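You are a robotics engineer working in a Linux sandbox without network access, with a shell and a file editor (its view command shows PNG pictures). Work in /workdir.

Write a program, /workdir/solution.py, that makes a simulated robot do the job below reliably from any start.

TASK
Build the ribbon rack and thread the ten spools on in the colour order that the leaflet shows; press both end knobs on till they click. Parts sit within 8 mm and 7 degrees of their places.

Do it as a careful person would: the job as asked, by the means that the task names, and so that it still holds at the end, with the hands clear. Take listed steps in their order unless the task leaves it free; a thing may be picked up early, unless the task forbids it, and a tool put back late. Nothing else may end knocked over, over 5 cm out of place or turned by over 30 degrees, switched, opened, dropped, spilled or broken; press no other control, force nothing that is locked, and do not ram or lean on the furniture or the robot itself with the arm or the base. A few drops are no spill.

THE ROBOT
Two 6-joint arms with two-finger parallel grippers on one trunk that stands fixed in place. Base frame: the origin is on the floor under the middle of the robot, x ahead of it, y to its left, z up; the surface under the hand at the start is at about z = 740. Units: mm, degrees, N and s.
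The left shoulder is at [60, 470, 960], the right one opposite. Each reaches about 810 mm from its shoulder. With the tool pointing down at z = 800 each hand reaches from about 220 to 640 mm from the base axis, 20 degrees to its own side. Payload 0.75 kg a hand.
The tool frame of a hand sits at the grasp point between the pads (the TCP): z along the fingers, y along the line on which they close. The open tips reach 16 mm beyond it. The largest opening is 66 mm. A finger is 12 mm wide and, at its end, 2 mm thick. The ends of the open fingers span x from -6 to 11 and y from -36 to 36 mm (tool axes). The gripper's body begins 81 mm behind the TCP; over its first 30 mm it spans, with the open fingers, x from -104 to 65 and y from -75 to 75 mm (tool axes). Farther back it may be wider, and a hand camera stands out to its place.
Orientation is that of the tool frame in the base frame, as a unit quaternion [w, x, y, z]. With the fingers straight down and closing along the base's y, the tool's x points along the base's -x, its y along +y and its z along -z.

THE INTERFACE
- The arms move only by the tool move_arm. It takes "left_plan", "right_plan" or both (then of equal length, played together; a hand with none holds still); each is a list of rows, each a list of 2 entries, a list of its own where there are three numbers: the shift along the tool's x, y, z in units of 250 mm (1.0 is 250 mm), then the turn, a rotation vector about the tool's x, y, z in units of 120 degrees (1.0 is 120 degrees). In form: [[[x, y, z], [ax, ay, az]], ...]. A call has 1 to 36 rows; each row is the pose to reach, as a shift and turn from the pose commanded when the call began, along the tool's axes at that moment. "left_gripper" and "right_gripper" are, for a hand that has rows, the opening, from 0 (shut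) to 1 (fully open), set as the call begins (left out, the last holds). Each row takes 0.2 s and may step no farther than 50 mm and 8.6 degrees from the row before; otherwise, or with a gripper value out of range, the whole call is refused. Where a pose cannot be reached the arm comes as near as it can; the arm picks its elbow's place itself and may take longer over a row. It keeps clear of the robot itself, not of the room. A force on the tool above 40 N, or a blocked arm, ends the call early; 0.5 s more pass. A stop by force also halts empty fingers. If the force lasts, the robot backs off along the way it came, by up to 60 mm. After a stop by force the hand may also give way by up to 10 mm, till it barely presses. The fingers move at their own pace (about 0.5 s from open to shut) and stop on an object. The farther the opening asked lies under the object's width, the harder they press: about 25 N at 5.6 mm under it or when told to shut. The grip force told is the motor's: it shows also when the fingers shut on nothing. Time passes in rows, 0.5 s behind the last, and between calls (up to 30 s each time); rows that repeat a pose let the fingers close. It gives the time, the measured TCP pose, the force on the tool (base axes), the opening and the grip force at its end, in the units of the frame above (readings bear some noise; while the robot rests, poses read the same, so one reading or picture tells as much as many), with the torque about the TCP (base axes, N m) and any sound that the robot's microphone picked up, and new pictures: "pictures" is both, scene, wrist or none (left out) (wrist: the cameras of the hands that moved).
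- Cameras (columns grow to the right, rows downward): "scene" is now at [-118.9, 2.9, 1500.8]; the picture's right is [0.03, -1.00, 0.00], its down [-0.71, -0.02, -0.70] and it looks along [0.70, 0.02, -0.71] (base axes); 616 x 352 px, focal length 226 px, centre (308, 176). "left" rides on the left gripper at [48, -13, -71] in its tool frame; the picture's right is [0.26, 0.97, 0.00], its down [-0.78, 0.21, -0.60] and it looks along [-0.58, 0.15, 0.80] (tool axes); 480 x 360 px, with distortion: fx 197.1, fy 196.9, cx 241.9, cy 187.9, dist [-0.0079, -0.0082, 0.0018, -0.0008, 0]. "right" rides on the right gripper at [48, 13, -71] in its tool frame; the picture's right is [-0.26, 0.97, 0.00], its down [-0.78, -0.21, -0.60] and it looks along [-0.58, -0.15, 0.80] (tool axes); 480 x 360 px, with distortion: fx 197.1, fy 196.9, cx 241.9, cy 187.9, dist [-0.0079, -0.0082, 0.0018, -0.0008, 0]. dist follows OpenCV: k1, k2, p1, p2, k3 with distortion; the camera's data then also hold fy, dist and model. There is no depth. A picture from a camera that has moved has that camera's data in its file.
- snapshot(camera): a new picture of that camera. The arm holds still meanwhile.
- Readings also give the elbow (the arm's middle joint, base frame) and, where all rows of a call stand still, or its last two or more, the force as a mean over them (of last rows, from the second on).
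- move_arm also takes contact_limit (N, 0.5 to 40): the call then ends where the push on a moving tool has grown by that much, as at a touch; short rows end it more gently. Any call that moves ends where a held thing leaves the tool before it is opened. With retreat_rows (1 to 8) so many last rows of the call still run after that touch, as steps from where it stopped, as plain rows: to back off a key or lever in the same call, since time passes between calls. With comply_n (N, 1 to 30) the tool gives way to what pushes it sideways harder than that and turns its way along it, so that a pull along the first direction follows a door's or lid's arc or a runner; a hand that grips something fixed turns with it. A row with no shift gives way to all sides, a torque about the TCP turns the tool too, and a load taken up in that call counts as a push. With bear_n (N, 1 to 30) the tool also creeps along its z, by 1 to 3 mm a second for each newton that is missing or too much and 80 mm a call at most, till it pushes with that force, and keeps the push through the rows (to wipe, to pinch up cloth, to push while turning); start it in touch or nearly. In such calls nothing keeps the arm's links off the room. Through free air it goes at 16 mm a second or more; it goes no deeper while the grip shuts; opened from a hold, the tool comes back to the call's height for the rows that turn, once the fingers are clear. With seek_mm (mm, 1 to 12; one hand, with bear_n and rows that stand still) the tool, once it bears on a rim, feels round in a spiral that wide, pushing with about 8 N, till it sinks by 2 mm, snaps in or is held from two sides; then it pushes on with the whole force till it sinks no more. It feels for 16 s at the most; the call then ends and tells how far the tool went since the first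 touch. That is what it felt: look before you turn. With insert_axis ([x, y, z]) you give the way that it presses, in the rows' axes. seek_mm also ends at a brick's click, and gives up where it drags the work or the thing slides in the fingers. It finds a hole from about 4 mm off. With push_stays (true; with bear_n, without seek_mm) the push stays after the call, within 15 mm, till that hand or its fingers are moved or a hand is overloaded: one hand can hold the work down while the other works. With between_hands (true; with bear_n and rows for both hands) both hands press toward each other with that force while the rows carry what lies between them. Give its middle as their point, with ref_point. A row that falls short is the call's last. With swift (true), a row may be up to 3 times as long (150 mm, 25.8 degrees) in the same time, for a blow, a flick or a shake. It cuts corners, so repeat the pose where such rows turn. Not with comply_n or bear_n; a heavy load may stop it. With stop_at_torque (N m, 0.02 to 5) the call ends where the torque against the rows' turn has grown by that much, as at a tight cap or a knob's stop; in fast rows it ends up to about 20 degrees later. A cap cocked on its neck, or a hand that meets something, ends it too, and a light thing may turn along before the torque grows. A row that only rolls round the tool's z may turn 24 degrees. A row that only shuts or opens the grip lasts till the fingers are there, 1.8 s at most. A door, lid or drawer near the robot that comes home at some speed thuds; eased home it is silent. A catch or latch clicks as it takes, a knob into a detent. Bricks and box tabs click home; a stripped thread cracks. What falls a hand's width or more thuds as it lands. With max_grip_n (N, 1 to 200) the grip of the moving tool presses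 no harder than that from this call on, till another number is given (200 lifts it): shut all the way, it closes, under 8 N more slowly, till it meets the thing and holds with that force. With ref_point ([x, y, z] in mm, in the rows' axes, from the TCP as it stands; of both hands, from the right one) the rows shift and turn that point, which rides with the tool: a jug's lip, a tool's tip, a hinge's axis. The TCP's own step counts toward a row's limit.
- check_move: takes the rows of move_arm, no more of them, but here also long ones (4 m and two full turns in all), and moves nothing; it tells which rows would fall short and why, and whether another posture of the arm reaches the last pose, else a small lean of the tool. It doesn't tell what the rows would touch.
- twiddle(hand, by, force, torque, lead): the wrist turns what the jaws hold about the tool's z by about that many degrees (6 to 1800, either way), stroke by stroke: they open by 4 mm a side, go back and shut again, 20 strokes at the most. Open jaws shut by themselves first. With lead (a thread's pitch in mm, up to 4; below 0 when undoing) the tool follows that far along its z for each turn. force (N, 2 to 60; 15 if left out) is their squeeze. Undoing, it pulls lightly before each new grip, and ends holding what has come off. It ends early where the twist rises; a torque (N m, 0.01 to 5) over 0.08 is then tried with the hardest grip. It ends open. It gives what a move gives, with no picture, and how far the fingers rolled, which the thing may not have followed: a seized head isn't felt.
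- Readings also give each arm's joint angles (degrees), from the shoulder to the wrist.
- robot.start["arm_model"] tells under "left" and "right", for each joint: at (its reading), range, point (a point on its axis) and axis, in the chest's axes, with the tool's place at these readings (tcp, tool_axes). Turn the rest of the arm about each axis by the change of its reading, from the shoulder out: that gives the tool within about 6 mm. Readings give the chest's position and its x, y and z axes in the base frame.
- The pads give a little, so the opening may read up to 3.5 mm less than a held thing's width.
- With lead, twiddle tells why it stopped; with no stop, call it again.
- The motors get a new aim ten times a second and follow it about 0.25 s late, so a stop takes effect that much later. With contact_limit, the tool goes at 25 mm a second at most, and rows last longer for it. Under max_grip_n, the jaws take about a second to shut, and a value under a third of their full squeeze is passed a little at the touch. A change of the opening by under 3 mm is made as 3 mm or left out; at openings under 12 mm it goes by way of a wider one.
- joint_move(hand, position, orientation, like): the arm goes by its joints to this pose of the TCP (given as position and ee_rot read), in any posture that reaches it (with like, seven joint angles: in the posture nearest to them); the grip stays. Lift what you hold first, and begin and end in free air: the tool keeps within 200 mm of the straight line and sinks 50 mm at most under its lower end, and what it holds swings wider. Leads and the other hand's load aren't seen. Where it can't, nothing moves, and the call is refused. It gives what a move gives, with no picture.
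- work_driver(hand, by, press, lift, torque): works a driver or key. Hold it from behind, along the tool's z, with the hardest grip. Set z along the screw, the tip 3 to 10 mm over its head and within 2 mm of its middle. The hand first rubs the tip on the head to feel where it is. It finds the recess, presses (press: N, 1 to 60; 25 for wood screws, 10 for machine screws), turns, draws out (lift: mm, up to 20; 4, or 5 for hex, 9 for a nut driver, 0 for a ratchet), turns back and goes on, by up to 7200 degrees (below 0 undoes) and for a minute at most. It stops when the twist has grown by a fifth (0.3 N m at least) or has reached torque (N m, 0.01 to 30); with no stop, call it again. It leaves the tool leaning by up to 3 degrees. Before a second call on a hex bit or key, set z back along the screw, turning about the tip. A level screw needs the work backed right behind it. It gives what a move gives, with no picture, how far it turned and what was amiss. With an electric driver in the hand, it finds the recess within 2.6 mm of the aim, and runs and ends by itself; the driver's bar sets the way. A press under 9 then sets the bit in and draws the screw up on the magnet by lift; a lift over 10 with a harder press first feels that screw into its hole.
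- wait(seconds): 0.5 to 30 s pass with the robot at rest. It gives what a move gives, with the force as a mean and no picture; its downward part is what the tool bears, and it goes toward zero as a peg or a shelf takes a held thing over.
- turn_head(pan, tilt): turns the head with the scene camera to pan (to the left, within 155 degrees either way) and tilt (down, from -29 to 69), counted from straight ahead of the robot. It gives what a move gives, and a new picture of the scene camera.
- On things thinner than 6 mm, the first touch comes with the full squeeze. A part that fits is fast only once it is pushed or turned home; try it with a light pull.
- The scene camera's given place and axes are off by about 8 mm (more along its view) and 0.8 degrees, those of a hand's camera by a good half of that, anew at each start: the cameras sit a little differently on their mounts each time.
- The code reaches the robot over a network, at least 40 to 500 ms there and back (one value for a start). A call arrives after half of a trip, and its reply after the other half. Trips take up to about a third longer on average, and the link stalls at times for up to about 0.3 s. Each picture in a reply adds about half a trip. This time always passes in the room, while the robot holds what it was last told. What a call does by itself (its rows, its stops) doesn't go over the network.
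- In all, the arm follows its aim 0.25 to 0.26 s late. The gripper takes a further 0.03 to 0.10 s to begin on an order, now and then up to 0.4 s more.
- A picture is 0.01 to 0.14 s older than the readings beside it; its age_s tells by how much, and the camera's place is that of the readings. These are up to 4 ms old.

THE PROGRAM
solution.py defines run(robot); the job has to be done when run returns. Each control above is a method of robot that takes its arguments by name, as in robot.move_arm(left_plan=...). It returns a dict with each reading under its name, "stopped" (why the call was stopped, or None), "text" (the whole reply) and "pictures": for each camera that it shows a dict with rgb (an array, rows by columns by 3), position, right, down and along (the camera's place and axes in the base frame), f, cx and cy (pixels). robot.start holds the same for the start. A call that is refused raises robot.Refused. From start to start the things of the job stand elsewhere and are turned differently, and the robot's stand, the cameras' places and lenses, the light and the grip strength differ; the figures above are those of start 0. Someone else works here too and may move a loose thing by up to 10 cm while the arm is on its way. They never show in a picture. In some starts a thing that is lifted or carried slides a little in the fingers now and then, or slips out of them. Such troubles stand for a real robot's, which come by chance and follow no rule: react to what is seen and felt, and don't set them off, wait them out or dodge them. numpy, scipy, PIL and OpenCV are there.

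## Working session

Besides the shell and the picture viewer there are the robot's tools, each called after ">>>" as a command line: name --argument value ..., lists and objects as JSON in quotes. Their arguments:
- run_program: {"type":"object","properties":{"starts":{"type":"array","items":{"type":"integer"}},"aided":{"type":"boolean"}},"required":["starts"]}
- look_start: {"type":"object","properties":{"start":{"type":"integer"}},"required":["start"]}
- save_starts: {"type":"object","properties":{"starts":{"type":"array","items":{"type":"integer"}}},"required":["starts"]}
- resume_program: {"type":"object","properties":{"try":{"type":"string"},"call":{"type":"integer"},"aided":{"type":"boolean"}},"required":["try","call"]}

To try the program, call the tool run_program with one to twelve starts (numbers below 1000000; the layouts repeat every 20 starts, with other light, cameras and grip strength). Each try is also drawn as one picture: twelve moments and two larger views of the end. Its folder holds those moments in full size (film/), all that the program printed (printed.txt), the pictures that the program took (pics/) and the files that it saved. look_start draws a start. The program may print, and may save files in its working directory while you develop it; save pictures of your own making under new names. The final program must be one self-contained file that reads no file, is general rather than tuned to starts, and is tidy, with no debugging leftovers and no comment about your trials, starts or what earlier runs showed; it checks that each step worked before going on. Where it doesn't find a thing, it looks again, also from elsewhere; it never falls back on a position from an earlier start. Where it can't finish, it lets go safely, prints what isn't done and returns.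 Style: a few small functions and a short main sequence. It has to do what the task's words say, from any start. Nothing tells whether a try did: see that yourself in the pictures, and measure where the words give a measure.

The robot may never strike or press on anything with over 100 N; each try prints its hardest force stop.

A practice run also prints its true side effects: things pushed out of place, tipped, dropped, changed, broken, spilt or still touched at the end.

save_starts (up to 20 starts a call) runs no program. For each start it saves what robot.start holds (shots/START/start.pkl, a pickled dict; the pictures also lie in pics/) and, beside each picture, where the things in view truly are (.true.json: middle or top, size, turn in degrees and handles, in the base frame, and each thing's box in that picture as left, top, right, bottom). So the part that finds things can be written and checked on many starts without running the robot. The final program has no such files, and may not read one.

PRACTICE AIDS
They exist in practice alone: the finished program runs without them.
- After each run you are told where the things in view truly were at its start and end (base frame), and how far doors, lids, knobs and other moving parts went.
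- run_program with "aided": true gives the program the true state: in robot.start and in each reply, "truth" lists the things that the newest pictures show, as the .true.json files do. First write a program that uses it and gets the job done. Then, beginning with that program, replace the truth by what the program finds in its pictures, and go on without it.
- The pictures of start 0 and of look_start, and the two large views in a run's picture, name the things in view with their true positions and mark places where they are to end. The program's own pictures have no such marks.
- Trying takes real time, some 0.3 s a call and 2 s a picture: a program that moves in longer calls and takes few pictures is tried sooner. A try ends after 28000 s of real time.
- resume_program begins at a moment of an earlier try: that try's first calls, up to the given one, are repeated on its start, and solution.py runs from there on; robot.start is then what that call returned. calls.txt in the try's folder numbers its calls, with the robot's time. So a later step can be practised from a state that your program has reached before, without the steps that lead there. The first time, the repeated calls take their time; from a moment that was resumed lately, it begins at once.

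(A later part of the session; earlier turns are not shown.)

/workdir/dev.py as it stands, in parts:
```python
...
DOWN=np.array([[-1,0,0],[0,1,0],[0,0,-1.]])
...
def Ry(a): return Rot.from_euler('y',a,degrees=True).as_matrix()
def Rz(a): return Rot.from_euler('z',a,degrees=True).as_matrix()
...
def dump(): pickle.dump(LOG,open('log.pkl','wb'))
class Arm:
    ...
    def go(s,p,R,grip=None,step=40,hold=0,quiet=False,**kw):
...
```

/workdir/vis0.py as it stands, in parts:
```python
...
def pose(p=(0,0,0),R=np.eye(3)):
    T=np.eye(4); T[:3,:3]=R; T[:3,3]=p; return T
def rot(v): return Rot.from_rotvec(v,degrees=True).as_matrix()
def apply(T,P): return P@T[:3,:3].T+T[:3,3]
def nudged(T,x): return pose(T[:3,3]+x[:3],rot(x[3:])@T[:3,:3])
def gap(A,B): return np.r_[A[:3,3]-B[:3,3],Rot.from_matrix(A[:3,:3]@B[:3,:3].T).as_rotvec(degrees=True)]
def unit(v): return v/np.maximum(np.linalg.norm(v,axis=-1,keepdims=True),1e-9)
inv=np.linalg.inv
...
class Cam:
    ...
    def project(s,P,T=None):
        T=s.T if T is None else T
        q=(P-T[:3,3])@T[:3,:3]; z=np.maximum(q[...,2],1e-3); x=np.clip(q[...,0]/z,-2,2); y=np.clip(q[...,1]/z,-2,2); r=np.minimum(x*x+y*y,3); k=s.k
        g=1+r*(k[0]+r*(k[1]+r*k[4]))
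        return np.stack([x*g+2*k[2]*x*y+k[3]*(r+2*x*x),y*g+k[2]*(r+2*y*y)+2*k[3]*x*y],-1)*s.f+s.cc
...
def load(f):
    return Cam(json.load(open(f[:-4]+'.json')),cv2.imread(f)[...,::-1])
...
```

```bash
cd /workdir
cat > t4.py <<'EOF'
from vis0 import *
from scipy.optimize import least_squares
S=pickle.load(open('shots/0/start.pkl','rb'))
def qR(q): return Rot.from_quat([q[1],q[2],q[3],q[0]]).as_matrix()
I=[0,1,3,4,5,6]
class K:
    def __init__(s,S,side):
        m=S['arm_model'][side]; ch=np.array([0,0,960.])
        s.at=np.array(m['at'])[I]; s.pt=np.array(m['point'])[I]+ch; s.ax=unit(np.array(m['axis'])[I]); s.T=pose(np.array(m['tcp'])+ch,Rot.from_matrix(np.array(m['tool_axes']).T).as_matrix())
    def fk(s,q,jac=False):
        T=np.eye(4); A=[];P=[]
        for p,a,d in zip(s.pt,s.ax,q-s.at):
            A.append(T[:3,:3]@a); P.append(apply(T,p)); R=rot(a*d); T=T@pose(p-R@p,R)
        T=T@s.T; A=np.array(A)
        if jac: return T,np.vstack([np.radians(np.cross(A,T[:3,3]-np.array(P))).T,A.T])
        return T
    def ik(s,T,q):
        q=q.copy()
        for i in range(30):
            F,J=s.fk(q,True); q+=np.linalg.solve(J.T@J+np.eye(6)*1e-3,J.T@gap(T,F))
        return q
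if __name__=='__main__':
  d,poses=pickle.load(open('ba.pkl','rb'))
  data={'left':[],'right':[]}
  for run in ('005','006'):
    LOG=pickle.load(open(f'runs/{run}_start0/log.pkl','rb'))
    files={f:json.load(open(f[:-4]+'.json'))['position'] for f in poses if run in f[5:8]}
    for e in LOG:
        side=e['side']; r=e['r']; k=K(S,side); q=np.array(r[side+'_joint angles'])[I]; Tm=pose(r[side+'_position'],qR(r[side+'_ee_rot']))
        qc=k.ik(pose(e['p'],e['R']),q); qm=k.ik(Tm,q)
        if run=='005' and len(data[side])<16 and np.abs(qc-q).max()<5: print(side[0],'q',q,'cmd-q',qc-q,'fk-read',gap(k.fk(q),Tm)[:3], np.abs(qm-q).max().round(2))
        pic=r['pictures'].get(side)
        if pic is None: continue
        for f,p in files.items():
            if side in f and np.allclose(p,pic['position'],atol=.01):
                c=load(f); X=inv(Tm)@c.T0; data[side].append((q,Tm,X,poses[f][0],qc)); break
  pickle.dump(data,open('armdata.pkl','wb'))
  for side in data: print(side,len(data[side]),np.mean([x[2] for x in data[side]],0)[:3].round(4).tolist(),np.std([x[2][:3,3] for x in data[side]],0))
EOF
python3 t4.py
```

```text
r q [ 35.2 -12.3 105.4   0.4  86.7  35.3] cmd-q [ 0.1   0.06 -0.09 -0.37  0.26 -0.04] fk-read [0.27 0.11 0.27] 0.07
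l q [42.7 38.  54.   0.1 88.5 43. ] cmd-q [ 0.01 -0.16  0.2  -0.07 -0.51 -0.34] fk-read [-0.1  -0.53  0.06] 0.12
l q [42.  41.  67.   0.2 71.8 42. ] cmd-q [-0.1  -0.28  1.5  -0.17 -0.99 -0.16] fk-read [-0.26 -0.2  -0.38] 0.07
l q [37.2 43.1 67.3  0.2 69.5 37.5] cmd-q [ 0.1   0.    0.83 -0.17 -0.69 -0.26] fk-read [0.63 0.39 0.46] 0.14
l q [ 32.6  66.3  26.6  13.9 108.1  34.1] cmd-q [-0.21 -0.54  1.06 -0.14 -0.48 -0.02] fk-read [ 0.    0.01 -0.42] 0.33
l q [ 40.3  49.2  54.9   0.2  77.4 -18.9] cmd-q [ 0.31 -1.73  0.96 -0.22 -0.69 -0.54] fk-read [0.21 0.46 0.21] 0.07
l q [40.4 46.8 50.6  0.1 84.4 40.4] cmd-q [ 0.2  -1.63 -0.12 -0.07 -0.02  0.15] fk-read [-0.    0.07 -0.5 ] 0.14
l q [ 23.4  45.4  54.   10.5 103.2  24.1] cmd-q [ 0.16 -0.35  0.31 -0.48  0.42 -0.2 ] fk-read [-0.03 -0.1  -0.04] 0.05
l q [ 32.1   0.9 121.5   0.8  58.1  31.5] cmd-q [ 0.58 -0.6   0.42 -0.77 -0.28  1.11] fk-read [-0.03 -0.4   0.06] 0.09
l q [ 33.4  10.2 129.5   0.8  39.5  32.8] cmd-q [ 0.29  1.11  0.06 -0.75 -0.34  0.8 ] fk-read [-0.07  0.29 -0.42] 0.06
l q [ 33.6  10.8 129.5   0.9  39.2 -46.6] cmd-q [ 0.1   0.5   0.08 -0.95 -0.05  0.29] fk-read [-0.11 -0.04  0.07] 0.15
l q [ 46.9  17.6 116.    0.2  46.1 -33.2] cmd-q [ 0.31  0.63 -0.72 -0.23  0.43  0.39] fk-read [0.11 0.09 0.02] 0.13
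l q [ 55.6  29.4  95.7  -0.1  54.8 -24.5] cmd-q [ 0.36  0.3  -0.56  0.08  0.41  0.42] fk-read [ 0.16  0.25 -0.41] 0.12
l q [ 55.6  25.2  91.9  -0.1  64.1 -24.3] cmd-q [ 0.36 -1.22 -0.16  0.08  0.22  0.22] fk-read [ 0.43 -0.07  0.54] 0.13
l q [55.7 24.9 91.6  0.  64.3 55.4] cmd-q [ 0.25 -0.92  0.14  0.04  0.01  0.48] fk-read [ 0.02 -0.11  0.27] 0.07
l q [55.7 29.3 94.8  0.  55.2 55.5] cmd-q [ 0.25  0.4   0.33  0.05 -0.01  0.37] fk-read [ 0.35  0.02 -0.24] 0.06
l q [ 33.4  -4.5 117.2   0.4  67.4  33.4] cmd-q [-0.22 -0.47  0.16 -0.37  0.24 -0.28] fk-read [0.26 0.27 0.14] 0.14
r q [47.9 28.  71.2  0.3 80.9 47.7] cmd-q [ 0.15  0.24 -0.54 -0.27  0.23  0.3 ] fk-read [-0.01 -0.12  0.06] 0.12
r q [48.  35.7 81.2  0.3 62.3 47.8] cmd-q [ 0.05  0.28  0.22 -0.26  0.33  0.19] fk-read [-0.03  0.05 -0.06] 0.06
r q [ 48.   35.9  81.3   0.4  62.6 -31.8] cmd-q [ 0.06  0.06  0.15 -0.43  0.03 -0.17] fk-read [-0.18  0.1   0.14] 0.08
r q [ 53.7  49.2  56.6   0.3  74.3 -26.6] cmd-q [ 0.21  0.52 -1.09 -0.32  0.51  0.48] fk-read [ 0.29 -0.18  0.05] 0.07
left 37 [[0.2553, -0.7758, -0.577, 47.9607], [0.9669, 0.2047, 0.1527, -12.6538], [-0.0004, -0.5968, 0.8024, -70.6768]] [0.22 0.23 0.16]
right 19 [[-0.2567, -0.7752, -0.5772, 48.6852], [0.9665, -0.206, -0.1532, 12.8477], [-0.0001, -0.5972, 0.8021, -70.4407]] [0.1  0.43 0.36]
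```

```bash
cd /workdir; cat > t5.py <<'EOF'
from t4 import *
data=pickle.load(open('armdata.pkl','rb'))
for side in data:
    k=K(S,side); D=data[side]; X=D[0][2]
    def grav(q):
        T,J=k.fk(q,True); 
        # moment arms of the wrist/tool mass about each joint
        c=-100*T[:3,2]
        return (J[2]/np.radians(1)+np.cross(J[3:].T,c)[:,2])/100
    for name,use in [('offsets+cam',(1,1,0,0,0,0)),('+base',(1,1,1,0,0,0)),('+grav',(1,1,1,1,0,0)),('+lag',(1,1,1,1,1,0)),('+sign',(1,1,1,1,1,1)),('grav,sign',(1,1,0,1,0,1)),('grav',(1,1,0,1,0,0))]:
        def res(x):
            x=x.reshape(6,6)*np.array(use)[:,None]; o=[]
            for q,Tm,_,Tc,qc in D:
                qm=k.ik(Tm,q) if id(q) not in cache else cache[id(q)]; cache[id(q)]=qm
                g=grav(qm)
                T=nudged(k.fk(qm+x[0]+x[3]*g+x[4]*(qc-qm)+x[5]*np.tanh(g*20)),x[2])@nudged(X,x[1])
                o.append(gap(T@inv(X),Tc@inv(X))*[1,1,1,3,3,3])
            return np.r_[np.ravel(o),x[0]/5,x[1]/[4,4,4,.4,.4,.4],x[2]/[3,3,3,.5,.5,.5],x[3],x[4]*3,x[5]]
        cache={}
        s=least_squares(res,np.zeros(36),loss='soft_l1',max_nfev=12)
        r=s.fun[:6*len(D)].reshape(-1,6)/[1,1,1,3,3,3]
        print(side,name,'rms',r.std(0)); print('   ',' '.join(str(v) for v,u in zip(s.x.reshape(6,6),use) if u))
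EOF
time python3 t5.py
```

```text
left offsets+cam rms [0.56 1.28 0.6  0.2  0.11 0.08]
    [ 0.9  -0.57  1.22 -1.42 -2.45  4.66] [-1.    0.02 -1.41 -0.15 -0.66 -0.04]
left +base rms [0.34 0.3  0.27 0.2  0.09 0.08]
    [ 0.43 -0.05  0.25 -1.45 -2.14  4.26] [-1.47  0.37 -0.33 -0.16 -0.63 -0.02] [-5.62 -0.99  0.66  0.03  0.08 -0.03]
left +grav rms [0.33 0.28 0.26 0.2  0.09 0.08]
    [ 0.43 -0.29  0.45 -1.42 -2.08  4.22] [-1.46  0.37 -0.16 -0.17 -0.64 -0.01] [-5.44 -1.    0.22  0.06  0.08  0.02] [ 0.   -0.04  0.07 -0.27  0.08 -0.  ]
left +lag rms [0.33 0.29 0.26 0.2  0.09 0.08]
    [ 0.43 -0.3   0.45 -1.43 -2.07  3.02] [-1.66 -0.61 -0.19 -0.17 -0.64 -1.28] [-5.4  -1.09  0.2   0.04  0.08 -0.04] [-0.   -0.04  0.07 -0.24  0.05 -0.  ] [0.03 0.01 0.01 0.01 0.02 0.03]
left +sign rms [0.33 0.28 0.26 0.2  0.09 0.08]
    [ 0.41 -0.26  0.4  -1.41 -2.07  5.15] [-1.26  1.09 -0.11 -0.16 -0.64  0.87] [-5.53 -1.1   0.29  0.05  0.07 -0.06] [-0.   -0.03  0.06 -0.02  0.03 -0.  ] [ 0.02  0.01  0.01 -0.    0.02  0.02] [ 0.    0.01 -0.01 -0.09  0.01 -0.  ]
left grav,sign rms [0.47 1.12 0.38 0.22 0.12 0.09]
    [ 0.87 -1.34  1.47 -1.34 -2.19  4.66] [-1.04 -0.07  0.47 -0.17 -0.67 -0.02] [ 0.   -0.14  0.15  0.04  0.37 -0.  ] [-0.    0.05 -0.06 -0.36 -0.01 -0.01]
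left grav rms [0.45 1.19 0.39 0.21 0.12 0.09]
    [ 0.88 -1.36  1.53 -1.38 -2.22  4.66] [-1.01 -0.05  0.32 -0.17 -0.66 -0.02] [ 0.   -0.14  0.15 -0.8   0.27 -0.  ]
right offsets+cam rms [0.47 0.75 1.22 0.2  0.21 0.11]
    [-0.08  0.91 -1.01 -0.76  1.59 -2.68] [-0.79 -2.97  0.92  0.09  0.52  0.  ]
right +base rms [0.52 0.76 1.3  0.22 0.17 0.07]
    [-0.07  0.37 -0.48 -0.58  1.47 -2.81] [-0.08 -2.4   2.66  0.01  0.32  0.  ] [ 2.33  0.45 -0.13 -0.37  0.12 -0.05]
right +grav rms [0.51 0.7  1.23 0.2  0.28 0.08]
    [-0.14  0.54 -0.7  -0.74  1.59 -2.16] [-0.5  -2.04  1.4   0.24  0.66 -0.09] [ 0.38  0.32 -0.34 -0.02 -0.06  0.52] [-0.   -0.05  0.09  0.33 -0.18  0.  ]
right +lag rms [1.44 4.21 0.77 0.58 1.06 0.24]
    [-0.05  0.02 -0.   -0.05  0.02 -0.04] [-0.01 -0.01  0.    0.03  0.03 -0.03] [ 0.01 -0.    0.   -0.03  0.    0.04] [-0.   -0.09  0.   -0.01 -0.    0.  ] [-0.01  0.03  0.02  0.02  0.04 -0.07]
right +sign rms [1.44 4.24 0.82 0.58 1.08 0.2 ]
    [-0.04  0.02  0.   -0.04  0.02 -0.03] [-0.01 -0.01  0.    0.02  0.02 -0.02] [ 0.01 -0.   -0.   -0.03  0.    0.03] [ 0.   -0.08 -0.   -0.   -0.    0.  ] [-0.01  0.03  0.02  0.01  0.04 -0.06] [-0.   -0.02 -0.   -0.01 -0.01  0.  ]
right grav,sign rms [0.85 1.27 1.28 0.21 0.22 0.06]
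    [-0.24  0.39 -0.31 -0.92  1.74 -2.12] [-0.05 -1.42  0.42  0.    0.6  -0.71] [-0.   -0.05  0.18  0.19 -0.04  0.  ] [-0.   -0.37  0.29  0.29 -0.19  0.  ]
right grav rms [0.9  1.38 1.34 0.2  0.22 0.1 ]
    [-0.26  0.47 -0.36 -0.81  1.68 -2.12] [-0.07 -1.46  0.43  0.09  0.56 -0.69] [ 0.   -0.12  0.27  0.28 -0.05 -0.  ]
real	0m44.017s
user	0m44.179s
sys	0m0.036s
```

```bash
cd /workdir
cat > solution.py <<'EOF'
import sys; sys.path.insert(0,'/workdir')
from dev import *
from t4 import K,I,qR,pose
import time
def run(robot):
    t0=time.time()
    L=Arm(robot,'left'); k=K(robot.start,'left'); out=[]
    Rr=Arm(robot,'right'); Rr.go([300,-400,1050],DOWN,quiet=True)
    for p,R in [([350,300,900],DOWN),([520,60,900],Rz(-50)@Ry(-25)@DOWN)]:
        r=L.go(p,R,hold=2,quiet=True)
        q0=k.ik(pose(p,R),np.array(r['left_joint angles'])[I])
        for s in list(np.arange(0,3.01,.2))+list(np.arange(2.8,-1.01,-.2))+[-1,-1,2,2,-1,1,0.5,0,3,0]:
            qc=q0+s*np.array([.5,-1,1,1,1,1]); T=k.fk(qc)
            r=L.go(T[:3,3],T[:3,:3],quiet=True)
            q=np.array(r['left_joint angles'])[I]
            qm=k.ik(pose(r['left_position'],qR(r['left_ee_rot'])),q)
            out.append(np.r_[qc-q0,qm-q0,q-q0,r['left_contact_force']])
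    np.save('ramp.npy',out); print(time.time()-t0)
EOF
```

```text
(no output)
```

>>> run_program --starts '[0,20]'

```text
start 0: the program crashed; ended at 0 s after 0 calls; force stops 0; side effects: none; picture: runs/007_start0/film.png
truly, at the start (base frame, mm): white upright middle [480.0, 251.0, 797.0], turned -90.0 degrees; headed rod middle [342.0, 104.0, 767.0], turned 0.0 degrees; blue ribbon spool middle [471.0, -105.0, 772.0], turned 0.0 degrees; purple ribbon spool middle [388.0, -161.0, 772.0], turned 0.0 degrees; pink ribbon spool middle [554.0, -105.0, 772.0], turned 0.0 degrees; grey ribbon spool middle [388.0, -49.0, 772.0], turned 0.0 degrees; black ribbon spool middle [305.0, -105.0, 772.0], turned 0.0 degrees; headed rod middle [286.0, 104.0, 767.0], turned 0.0 degrees; red ribbon spool middle [554.0, -161.0, 772.0], turned 0.0 degrees; orange ribbon spool middle [305.0, -49.0, 772.0], turned 0.0 degrees; yellow ribbon spool middle [471.0, -161.0, 772.0], turned 0.0 degrees; green ribbon spool middle [305.0, -161.0, 772.0], turned 0.0 degrees; teal ribbon spool middle [388.0, -105.0, 772.0], turned 0.0 degrees; white tie bar middle [400.0, 340.0, 765.0], turned 35.0 degrees; brown end knob middle [325.0, 330.0, 761.0], turned 0.0 degrees; brown end knob middle [325.0, 267.0, 761.0], turned 0.0 degrees
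truly, at the end (base frame, mm): white upright middle [480.0, 251.0, 797.0], turned -90.0 degrees; headed rod middle [342.0, 104.0, 767.0], turned 0.0 degrees; blue ribbon spool middle [471.0, -105.0, 772.0], turned 0.0 degrees; purple ribbon spool middle [388.0, -161.0, 772.0], turned 0.0 degrees; pink ribbon spool middle [554.0, -105.0, 772.0], turned 0.0 degrees; grey ribbon spool middle [388.0, -49.0, 772.0], turned 0.0 degrees; black ribbon spool middle [305.0, -105.0, 772.0], turned 0.0 degrees; headed rod middle [286.0, 104.0, 767.0], turned 0.0 degrees; red ribbon spool middle [554.0, -161.0, 772.0], turned 0.0 degrees; orange ribbon spool middle [305.0, -49.0, 772.0], turned 0.0 degrees; yellow ribbon spool middle [471.0, -161.0, 772.0], turned 0.0 degrees; green ribbon spool middle [305.0, -161.0, 772.0], turned 0.0 degrees; teal ribbon spool middle [388.0, -105.0, 772.0], turned 0.0 degrees; white tie bar middle [400.0, 340.0, 765.0], turned 35.0 degrees; brown end knob middle [325.0, 330.0, 761.0], turned 0.0 degrees; brown end knob middle [325.0, 267.0, 761.0], turned 0.0 degrees
Traceback (most recent call last):
  File "solution.py", line 3, in <module>
    from t4 import K,I,qR,pose
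  File "/workdir/t4.py", line 3, in <module>
    S=pickle.load(open('shots/0/start.pkl','rb'))
                  ~~~~^^^^^^^^^^^^^^^^^^^^^^^^^^
FileNotFoundError: [Errno 2] No such file or directory: 'shots/0/start.pkl'

start 20: the program crashed; ended at 0 s after 0 calls; force stops 0; side effects: none; picture: runs/007_start20/film.png
truly, at the start (base frame, mm): white upright middle [480.0, 251.0, 797.0], turned -90.0 degrees; headed rod middle [342.0, 104.0, 767.0], turned 0.0 degrees; blue ribbon spool middle [471.0, -105.0, 772.0], turned 0.0 degrees; purple ribbon spool middle [388.0, -161.0, 772.0], turned 0.0 degrees; pink ribbon spool middle [554.0, -105.0, 772.0], turned 0.0 degrees; grey ribbon spool middle [388.0, -49.0, 772.0], turned 0.0 degrees; black ribbon spool middle [305.0, -105.0, 772.0], turned 0.0 degrees; headed rod middle [286.0, 104.0, 767.0], turned 0.0 degrees; red ribbon spool middle [554.0, -161.0, 772.0], turned 0.0 degrees; orange ribbon spool middle [305.0, -49.0, 772.0], turned 0.0 degrees; yellow ribbon spool middle [471.0, -161.0, 772.0], turned 0.0 degrees; green ribbon spool middle [305.0, -161.0, 772.0], turned 0.0 degrees; teal ribbon spool middle [388.0, -105.0, 772.0], turned 0.0 degrees; white tie bar middle [400.0, 340.0, 765.0], turned 35.0 degrees; brown end knob middle [325.0, 330.0, 761.0], turned 0.0 degrees; brown end knob middle [325.0, 267.0, 761.0], turned 0.0 degrees
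truly, at the end (base frame, mm): white upright middle [480.0, 251.0, 797.0], turned -90.0 degrees; headed rod middle [342.0, 104.0, 767.0], turned 0.0 degrees; blue ribbon spool middle [471.0, -105.0, 772.0], turned 0.0 degrees; purple ribbon spool middle [388.0, -161.0, 772.0], turned 0.0 degrees; pink ribbon spool middle [554.0, -105.0, 772.0], turned 0.0 degrees; grey ribbon spool middle [388.0, -49.0, 772.0], turned 0.0 degrees; black ribbon spool middle [305.0, -105.0, 772.0], turned 0.0 degrees; headed rod middle [286.0, 104.0, 767.0], turned 0.0 degrees; red ribbon spool middle [554.0, -161.0, 772.0], turned 0.0 degrees; orange ribbon spool middle [305.0, -49.0, 772.0], turned 0.0 degrees; yellow ribbon spool middle [471.0, -161.0, 772.0], turned 0.0 degrees; green ribbon spool middle [305.0, -161.0, 772.0], turned 0.0 degrees; teal ribbon spool middle [388.0, -105.0, 772.0], turned 0.0 degrees; white tie bar middle [400.0, 340.0, 765.0], turned 35.0 degrees; brown end knob middle [325.0, 330.0, 761.0], turned 0.0 degrees; brown end knob middle [325.0, 267.0, 761.0], turned 0.0 degrees
Traceback (most recent call last):
  File "solution.py", line 3, in <module>
    from t4 import K,I,qR,pose
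  File "/workdir/t4.py", line 3, in <module>
    S=pickle.load(open('shots/0/start.pkl','rb'))
                  ~~~~^^^^^^^^^^^^^^^^^^^^^^^^^^
FileNotFoundError: [Errno 2] No such file or directory: 'shots/0/start.pkl'
```

```bash
cd /workdir; sed -i "s#open('shots/0#open('/workdir/shots/0#" t4.py
```

```text
(no output)
```

>>> run_program --starts '[0,20]'

```text
start 0: the program ran to its end; ended at 104 s after 95 calls; force stops 0; side effects: none; picture: runs/008_start0/film.png
truly, at the start (base frame, mm): white upright middle [480.0, 251.0, 797.0], turned -90.0 degrees; headed rod middle [342.0, 104.0, 767.0], turned 0.0 degrees; blue ribbon spool middle [471.0, -105.0, 772.0], turned 0.0 degrees; purple ribbon spool middle [388.0, -161.0, 772.0], turned 0.0 degrees; pink ribbon spool middle [554.0, -105.0, 772.0], turned 0.0 degrees; grey ribbon spool middle [388.0, -49.0, 772.0], turned 0.0 degrees; black ribbon spool middle [305.0, -105.0, 772.0], turned 0.0 degrees; headed rod middle [286.0, 104.0, 767.0], turned 0.0 degrees; red ribbon spool middle [554.0, -161.0, 772.0], turned 0.0 degrees; orange ribbon spool middle [305.0, -49.0, 772.0], turned 0.0 degrees; yellow ribbon spool middle [471.0, -161.0, 772.0], turned 0.0 degrees; green ribbon spool middle [305.0, -161.0, 772.0], turned 0.0 degrees; teal ribbon spool middle [388.0, -105.0, 772.0], turned 0.0 degrees; white tie bar middle [400.0, 340.0, 765.0], turned 35.0 degrees; brown end knob middle [325.0, 330.0, 761.0], turned 0.0 degrees; brown end knob middle [325.0, 267.0, 761.0], turned 0.0 degrees
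truly, at the end (base frame, mm): white upright middle [480.0, 251.0, 797.0], turned -90.0 degrees; headed rod middle [342.0, 104.0, 767.0], turned 0.0 degrees; blue ribbon spool middle [471.0, -105.0, 772.0], turned 0.0 degrees; purple ribbon spool middle [388.0, -161.0, 772.0], turned 0.0 degrees; pink ribbon spool middle [554.0, -105.0, 772.0], turned 0.0 degrees; grey ribbon spool middle [388.0, -49.0, 772.0], turned 0.0 degrees; black ribbon spool middle [305.0, -105.0, 772.0], turned 0.0 degrees; headed rod middle [286.0, 104.0, 767.0], turned 0.0 degrees; red ribbon spool middle [554.0, -161.0, 772.0], turned 0.0 degrees; orange ribbon spool middle [305.0, -49.0, 772.0], turned 0.0 degrees; yellow ribbon spool middle [471.0, -161.0, 772.0], turned 0.0 degrees; green ribbon spool middle [305.0, -161.0, 772.0], turned 0.0 degrees; teal ribbon spool middle [388.0, -105.0, 772.0], turned 0.0 degrees; white tie bar middle [400.0, 340.0, 765.0], turned 35.0 degrees; brown end knob middle [325.0, 330.0, 761.0], turned 0.0 degrees; brown end knob middle [325.0, 267.0, 761.0], turned 0.0 degrees
56.88989329338074

start 20: the program ran to its end; ended at 109 s after 95 calls; force stops 0; side effects: none; picture: runs/008_start20/film.png
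truly, at the start (base frame, mm): white upright middle [480.0, 251.0, 797.0], turned -90.0 degrees; headed rod middle [342.0, 104.0, 767.0], turned 0.0 degrees; blue ribbon spool middle [471.0, -105.0, 772.0], turned 0.0 degrees; purple ribbon spool middle [388.0, -161.0, 772.0], turned 0.0 degrees; pink ribbon spool middle [554.0, -105.0, 772.0], turned 0.0 degrees; grey ribbon spool middle [388.0, -49.0, 772.0], turned 0.0 degrees; black ribbon spool middle [305.0, -105.0, 772.0], turned 0.0 degrees; headed rod middle [286.0, 104.0, 767.0], turned 0.0 degrees; red ribbon spool middle [554.0, -161.0, 772.0], turned 0.0 degrees; orange ribbon spool middle [305.0, -49.0, 772.0], turned 0.0 degrees; yellow ribbon spool middle [471.0, -161.0, 772.0], turned 0.0 degrees; green ribbon spool middle [305.0, -161.0, 772.0], turned 0.0 degrees; teal ribbon spool middle [388.0, -105.0, 772.0], turned 0.0 degrees; white tie bar middle [400.0, 340.0, 765.0], turned 35.0 degrees; brown end knob middle [325.0, 330.0, 761.0], turned 0.0 degrees; brown end knob middle [325.0, 267.0, 761.0], turned 0.0 degrees
truly, at the end (base frame, mm): white upright middle [480.0, 251.0, 797.0], turned -90.0 degrees; headed rod middle [342.0, 104.0, 767.0], turned 0.0 degrees; blue ribbon spool middle [471.0, -105.0, 772.0], turned 0.0 degrees; purple ribbon spool middle [388.0, -161.0, 772.0], turned 0.0 degrees; pink ribbon spool middle [554.0, -105.0, 772.0], turned 0.0 degrees; grey ribbon spool middle [388.0, -49.0, 772.0], turned 0.0 degrees; black ribbon spool middle [305.0, -105.0, 772.0], turned 0.0 degrees; headed rod middle [286.0, 104.0, 767.0], turned 0.0 degrees; red ribbon spool middle [554.0, -161.0, 772.0], turned 0.0 degrees; orange ribbon spool middle [305.0, -49.0, 772.0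], turned 0.0 degrees; yellow ribbon spool middle [471.0, -161.0, 772.0], turned 0.0 degrees; green ribbon spool middle [305.0, -161.0, 772.0], turned 0.0 degrees; teal ribbon spool middle [388.0, -105.0, 772.0], turned 0.0 degrees; white tie bar middle [400.0, 340.0, 765.0], turned 35.0 degrees; brown end knob middle [325.0, 330.0, 761.0], turned 0.0 degrees; brown end knob middle [325.0, 267.0, 761.0], turned 0.0 degrees
60.203264474868774
```

```bash
cd /workdir; python3 -c "import matplotlib; print(matplotlib.__version__)"; cat > plot.py <<'EOF'
import numpy as np,cv2
def panel(series,w=300,h=240,title=''):
    im=np.full((h,w,3),255,np.uint8)
    X=np.concatenate([s[0] for s in series]);Y=np.concatenate([s[1] for s in series])
    x0,x1,y0,y1=X.min(),X.max()+1e-6,Y.min(),Y.max()+1e-6
    f=lambda x,y:(int(30+(x-x0)/(x1-x0)*(w-40)),int(h-20-(y-y0)/(y1-y0)*(h-40)))
    if y0<0<y1: cv2.line(im,f(x0,0),f(x1,0),(200,200,200))
    for k,s in enumerate(series):
        c=[(255,0,0),(0,0,255),(0,150,0),(0,150,200),(150,0,150),(0,0,0)][k%6]
        p=[f(x,y) for x,y in zip(s[0],s[1])]
        if len(s)<3:
            for a,b in zip(p,p[1:]): cv2.line(im,a,b,c,1,cv2.LINE_AA)
        for a in p: cv2.circle(im,a,2,c,-1)
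    for t,p in [('%.2f'%y1,(0,18)),('%.2f'%y0,(0,h-22)),('%.1f'%x0,(25,h-4)),('%.1f'%x1,(w-40,h-4)),(title,(90,12))]: cv2.putText(im,t,p,0,.4,(0,0,0))
    return im
EOF
python3 - <<'EOF'
import sys; sys.path.insert(0,'/workdir')
from plot import *
import glob
rows=[]
for f in sorted(glob.glob('/workdir/runs/008*/ramp.npy')):
    d=np.load(f); n=len(d)//2
    for e in (d[:n],d[n:]):
        rows.append(np.hstack([panel([(e[:36,j],e[:36,j]-e[:36,6+j]),(e[36:,j],e[36:,j]-e[36:,6+j])],title='j%d cmd-q vs cmd'%j) for j in range(6)]))
cv2.imwrite('/workdir/view/a.png',np.vstack(rows))
EOF
```

```text
Traceback (most recent call last):
  File "<string>", line 1, in <module>
    import matplotlib; print(matplotlib.__version__)
    ^^^^^^^^^^^^^^^^^
ModuleNotFoundError: No module named 'matplotlib'
```

View /workdir/view/a.png

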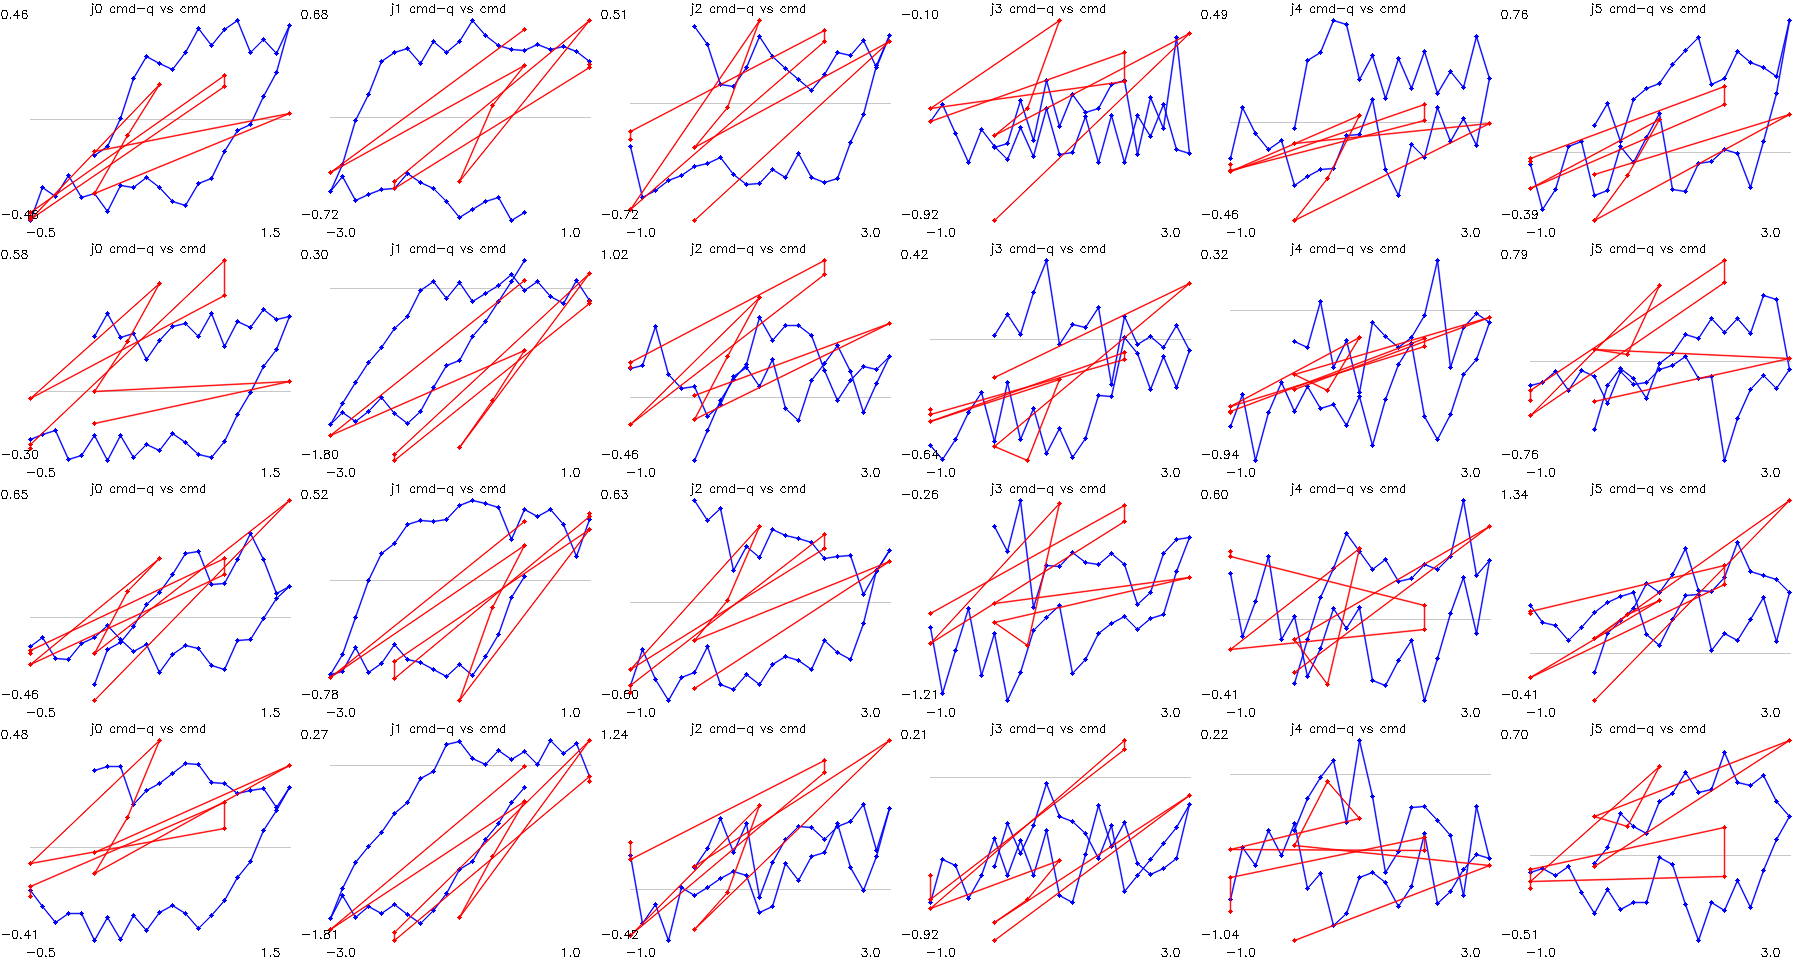

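```bash
cd /workdir; python3 -c "
import numpy as np
np.set_printoptions(suppress=True,precision=2,linewidth=200)
d=np.load('runs/008_start0/ramp.npy'); n=len(d)//2
for r in d[n:n+46]: print('%5.1f'%r[2], r[6:12], r[12:18]-d[n,12:18], r[18:])
"
```

```text
  0.0 [-0.25 -0.3   0.46 -0.02  0.2   0.52] [0. 0. 0. 0. 0. 0.] [-3.2  4.3  1.1]
  0.2 [-0.25 -0.28  0.44  0.07  0.43  0.38] [0.1 0.  0.  0.  0.2 0. ] [-6.6  6.  -0.3]
  0.4 [-0.04 -0.27  0.42  0.37  0.34  0.45] [0.3 0.  0.  0.3 0.1 0. ] [ 2.1 -2.1  1.2]
  0.6 [ 0.04 -0.25  0.47  0.35  0.96  0.73] [0.3 0.  0.  0.2 0.8 0.4] [-1.5  2.1 -1. ]
  0.8 [ 0.26 -0.3   0.55  0.38  0.99  1.09] [0.6 0.  0.  0.3 0.9 0.7] [ 4.9 -3.4  1.5]
  1.0 [ 0.27 -0.24  0.41  1.03  1.51  1.01] [0.6 0.  0.  0.8 1.2 0.7] [ 6.1 -3.6  0.5]
  1.2 [ 0.31 -0.39  0.77  1.12  1.27  1.14] [ 0.6 -0.1  0.1  1.1  1.3  0.7] [ 7.7 -5.6  0.4]
  1.4 [ 0.4  -0.36  0.87  1.34  1.56  1.19] [ 0.7 -0.1  0.3  1.2  1.4  0.9] [10.5 -7.6 -0.3]
  1.6 [ 0.56 -0.31  1.07  1.43  1.83  1.42] [ 0.9 -0.1  0.6  1.3  1.6  1. ] [10.4 -8.  -2. ]
  1.8 [ 0.55 -0.39  1.34  2.04  1.97  1.46] [ 0.9 -0.2  0.9  1.9  1.7  1.1] [ 11.5 -10.1  -1.6]
  2.0 [ 0.8  -0.69  1.8   1.88  2.03  1.77] [ 1.1 -0.4  1.3  1.8  1.9  1.4] [13.  -9.7 -2. ]
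  2.2 [ 0.79 -1.06  2.22  2.23  1.88  1.86] [ 1.1 -0.8  1.7  2.2  1.8  1.4] [10.8 -9.2 -1.9]
  2.4 [ 0.92 -1.11  2.27  2.39  2.76  2.18] [ 1.2 -0.8  1.7  2.3  2.6  1.7] [ 8.2 -6.7 -1.9]
  2.6 [ 0.94 -1.21  2.37  2.64  2.7   2.09] [ 1.3 -0.9  1.8  2.5  2.6  1.8] [12.3 -9.3 -2.3]
  2.8 [ 1.08 -1.5   2.59  2.72  2.81  2.32] [ 1.4 -1.2  2.1  2.6  2.6  2. ] [ 11.4 -10.1  -1.4]
  3.0 [ 1.17 -1.57  2.7   3.06  3.07  3.06] [ 1.5 -1.3  2.1  2.9  2.9  2.7] [10.3 -8.5 -2.1]
  2.8 [ 1.21 -1.59  2.7   3.06  3.11  3.  ] [ 1.5 -1.3  2.1  3.   2.9  2.6] [ 6.5 -5.9 -2.1]
  2.6 [ 1.19 -1.61  2.71  2.69  3.    2.71] [ 1.5 -1.3  2.1  2.5  2.9  2.4] [-1.7  2.1 -3.3]
  2.4 [ 1.2  -1.63  2.2   2.67  3.05  2.62] [ 1.5 -1.3  1.6  2.5  3.   2.4] [-4.9  4.4 -2. ]
  2.2 [ 1.2  -1.58  1.82  2.27  3.01  2.64] [ 1.5 -1.3  1.3  2.1  2.9  2.3] [-3.5  2.9 -1.1]
  2.0 [ 1.22 -1.58  1.75  1.99  2.66  2.76] [ 1.5 -1.3  1.3  2.   2.5  2.3] [-6.3  5.6 -1.3]
  1.8 [ 1.19 -1.51  1.67  2.11  2.01  1.91] [ 1.5 -1.3  1.3  2.   1.8  1.5] [ 1.3 -2.   0.9]
  1.6 [ 1.08 -1.58  1.77  1.9   1.94  1.73] [ 1.4 -1.3  1.2  1.9  1.8  1.2] [-9.5  6.6 -1.1]
  1.4 [ 0.92 -1.48  1.48  1.93  1.96  1.36] [ 1.2 -1.2  0.9  1.8  1.8  1.1] [-9.9  7.5 -0.3]
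  1.2 [ 0.78 -1.1   0.92  1.83  2.05  1.23] [ 1.1 -0.9  0.5  1.7  1.8  0.8] [-11.6   8.3  -1.1]
  1.0 [ 0.76 -1.06  0.92  1.47  1.54  1.06] [ 1.1 -0.8  0.4  1.3  1.4  0.7] [-7.2  6.2  0.8]
  0.8 [ 0.63 -0.67  0.58  1.41  1.52  0.96] [ 0.9 -0.4  0.   1.3  1.4  0.6] [-10.8   7.3  -1. ]
  0.6 [ 0.59 -0.55  0.44  0.97  1.19  0.77] [ 0.9 -0.3  0.   0.8  0.9  0.4] [-8.9  7.   0.9]
  0.4 [ 0.39 -0.43  0.45  0.93  1.01  0.47] [ 0.7 -0.1 -0.2  0.8  0.9  0.1] [-11.3   8.3   0.1]
  0.2 [ 0.4  -0.34  0.34  0.43  0.67  0.52] [ 0.7 -0.1 -0.2  0.4  0.5  0.1] [-8.7  7.9  0.3]
  0.0 [ 0.19  0.02 -0.08  0.54  0.63  0.11] [ 0.5  0.3 -0.6  0.4  0.5 -0.1] [-10.9   8.4  -0.5]
 -0.2 [ 0.18  0.13 -0.27  0.08  0.25 -0.13] [ 0.5  0.4 -0.8 -0.1  0.1 -0.4] [-3.7  3.4  1.1]
 -0.4 [ 0.1   0.48 -0.57 -0.01  0.24 -0.18] [ 0.4  0.8 -1.1 -0.2  0.  -0.5] [-11.8   8.6   0.5]
 -0.6 [-0.13  0.76 -1.13 -0.07  0.34 -0.52] [ 0.2  0.9 -1.5 -0.2  0.  -0.9] [-8.   6.5  1.4]
 -0.8 [-0.21  0.72 -1.04 -0.16 -0.27 -0.64] [ 0.1  1.  -1.5 -0.2 -0.6 -1.1] [-4.3  2.3  2.4]
 -1.0 [-0.29  1.12 -1.22 -0.44 -0.27 -0.82] [ 0.   1.3 -1.7 -0.7 -0.6 -1.1] [-11.8   9.5  -0.5]
 -1.0 [-0.25  1.13 -1.23 -0.63 -0.36 -0.7 ] [ 0.   1.4 -1.8 -0.7 -0.5 -1.1] [-11.2   8.4  -0.2]
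 -1.0 [-0.27  1.16 -1.26 -0.6  -0.37 -0.78] [ 0.   1.4 -1.8 -0.7 -0.5 -1.1] [-11.2   8.5  -0.1]
  2.0 [ 0.42 -0.2   0.98  2.11  2.18  1.21] [0.7 0.1 0.4 2.  2.1 0.9] [11.4 -9.  -1.4]
  2.0 [ 0.57 -0.26  1.09  2.07  2.22  1.39] [0.9 0.  0.6 2.  2.1 1. ] [10.8 -9.4 -2.5]
 -1.0 [-0.47  0.84 -0.8  -0.56 -0.4  -0.59] [-0.2  1.2 -1.5 -0.7 -0.4 -0.9] [-10.    7.9  -0.3]
  1.0 [0.02 0.67 0.26 1.21 1.17 0.41] [ 0.3  0.9 -0.3  1.1  1.   0. ] [11.4 -8.7 -2.3]
  0.5 [0.03 0.68 0.2  1.14 1.   0.44] [ 0.3  0.9 -0.3  1.   0.9  0.1] [ 0.1 -0.1 -2.2]
  0.0 [-0.    0.65  0.16  0.57  0.4  -0.1 ] [ 0.3  0.9 -0.4  0.4  0.2 -0.3] [-1.8  2.3 -0.7]
  3.0 [ 1.45 -1.46  2.45  2.7   3.04  2.98] [ 1.8 -1.1  1.8  2.6  3.   2.6] [11.9 -9.1 -3. ]
  0.0 [ 0.14 -0.08 -0.02  0.2   0.5   0.31] [ 0.4  0.1 -0.4  0.1  0.2  0. ] [-4.3  2.8  1.2]
```

```bash
cd /workdir
cat > t6.py <<'EOF'
from t4 import *
d,poses=pickle.load(open('ba.pkl','rb'))
LOG=pickle.load(open('runs/006_start0/log.pkl','rb')); k=K(S,'left')
x=np.array([[0.43,-0.05,0.25,-1.45,-2.14,4.26],[-1.47,0.37,-0.33,-0.16,-0.63,-0.02],[-5.62,-0.99,0.66,0.03,0.08,-0.03]])
ims=[]
for f,ax in (('034',1),('039',0),('042',1)):
    f=f'runs/006_start0/pics/{f}_right.png'; c=load(f); c.T=poses[f][0]
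    e=[e for e in LOG if 'right' in e['r']['pictures'] and np.allclose(e['r']['pictures']['right']['position'],c.T0[:3,3],atol=.01) and np.array_equal(e['r']['pictures']['right']['rgb'],c.img)][0]
    q=np.array(e['r']['left_joint angles'])[I]; T=nudged(k.fk(q+x[0]),x[2])
    a,z=np.meshgrid(np.arange(-120,120,.4),np.arange(-230,30,.4)); P=np.zeros(a.shape+(3,)); P[...,ax]=a; P[...,2]=z
    im=c.at(c.project(apply(T,P)))[...,::-1]; im=np.clip((im/255)**.6*255,0,255).astype(np.uint8).copy()
    for v in range(-120,120,20): cv2.line(im,(int((v+120)/.4),0),(int((v+120)/.4),650),(0,200,0)); cv2.putText(im,str(v),(int((v+120)/.4)+2,640),0,.4,(0,0,255))
    for v in range(-220,30,20): cv2.line(im,(0,int((v+230)/.4)),(600,int((v+230)/.4)),(0,200,0)); cv2.putText(im,str(v),(2,int((v+230)/.4)-2),0,.4,(0,0,255))
    ims.append(im); print(apply(inv(T),c.T[:3,3]))
cv2.imwrite('view/a.png',np.hstack(ims))
EOF
python3 t6.py
```

```text
[-233.1   -22.72   -1.32]
[  21.16 -234.46   -1.76]
[-233.81  -23.63   -1.39]
```

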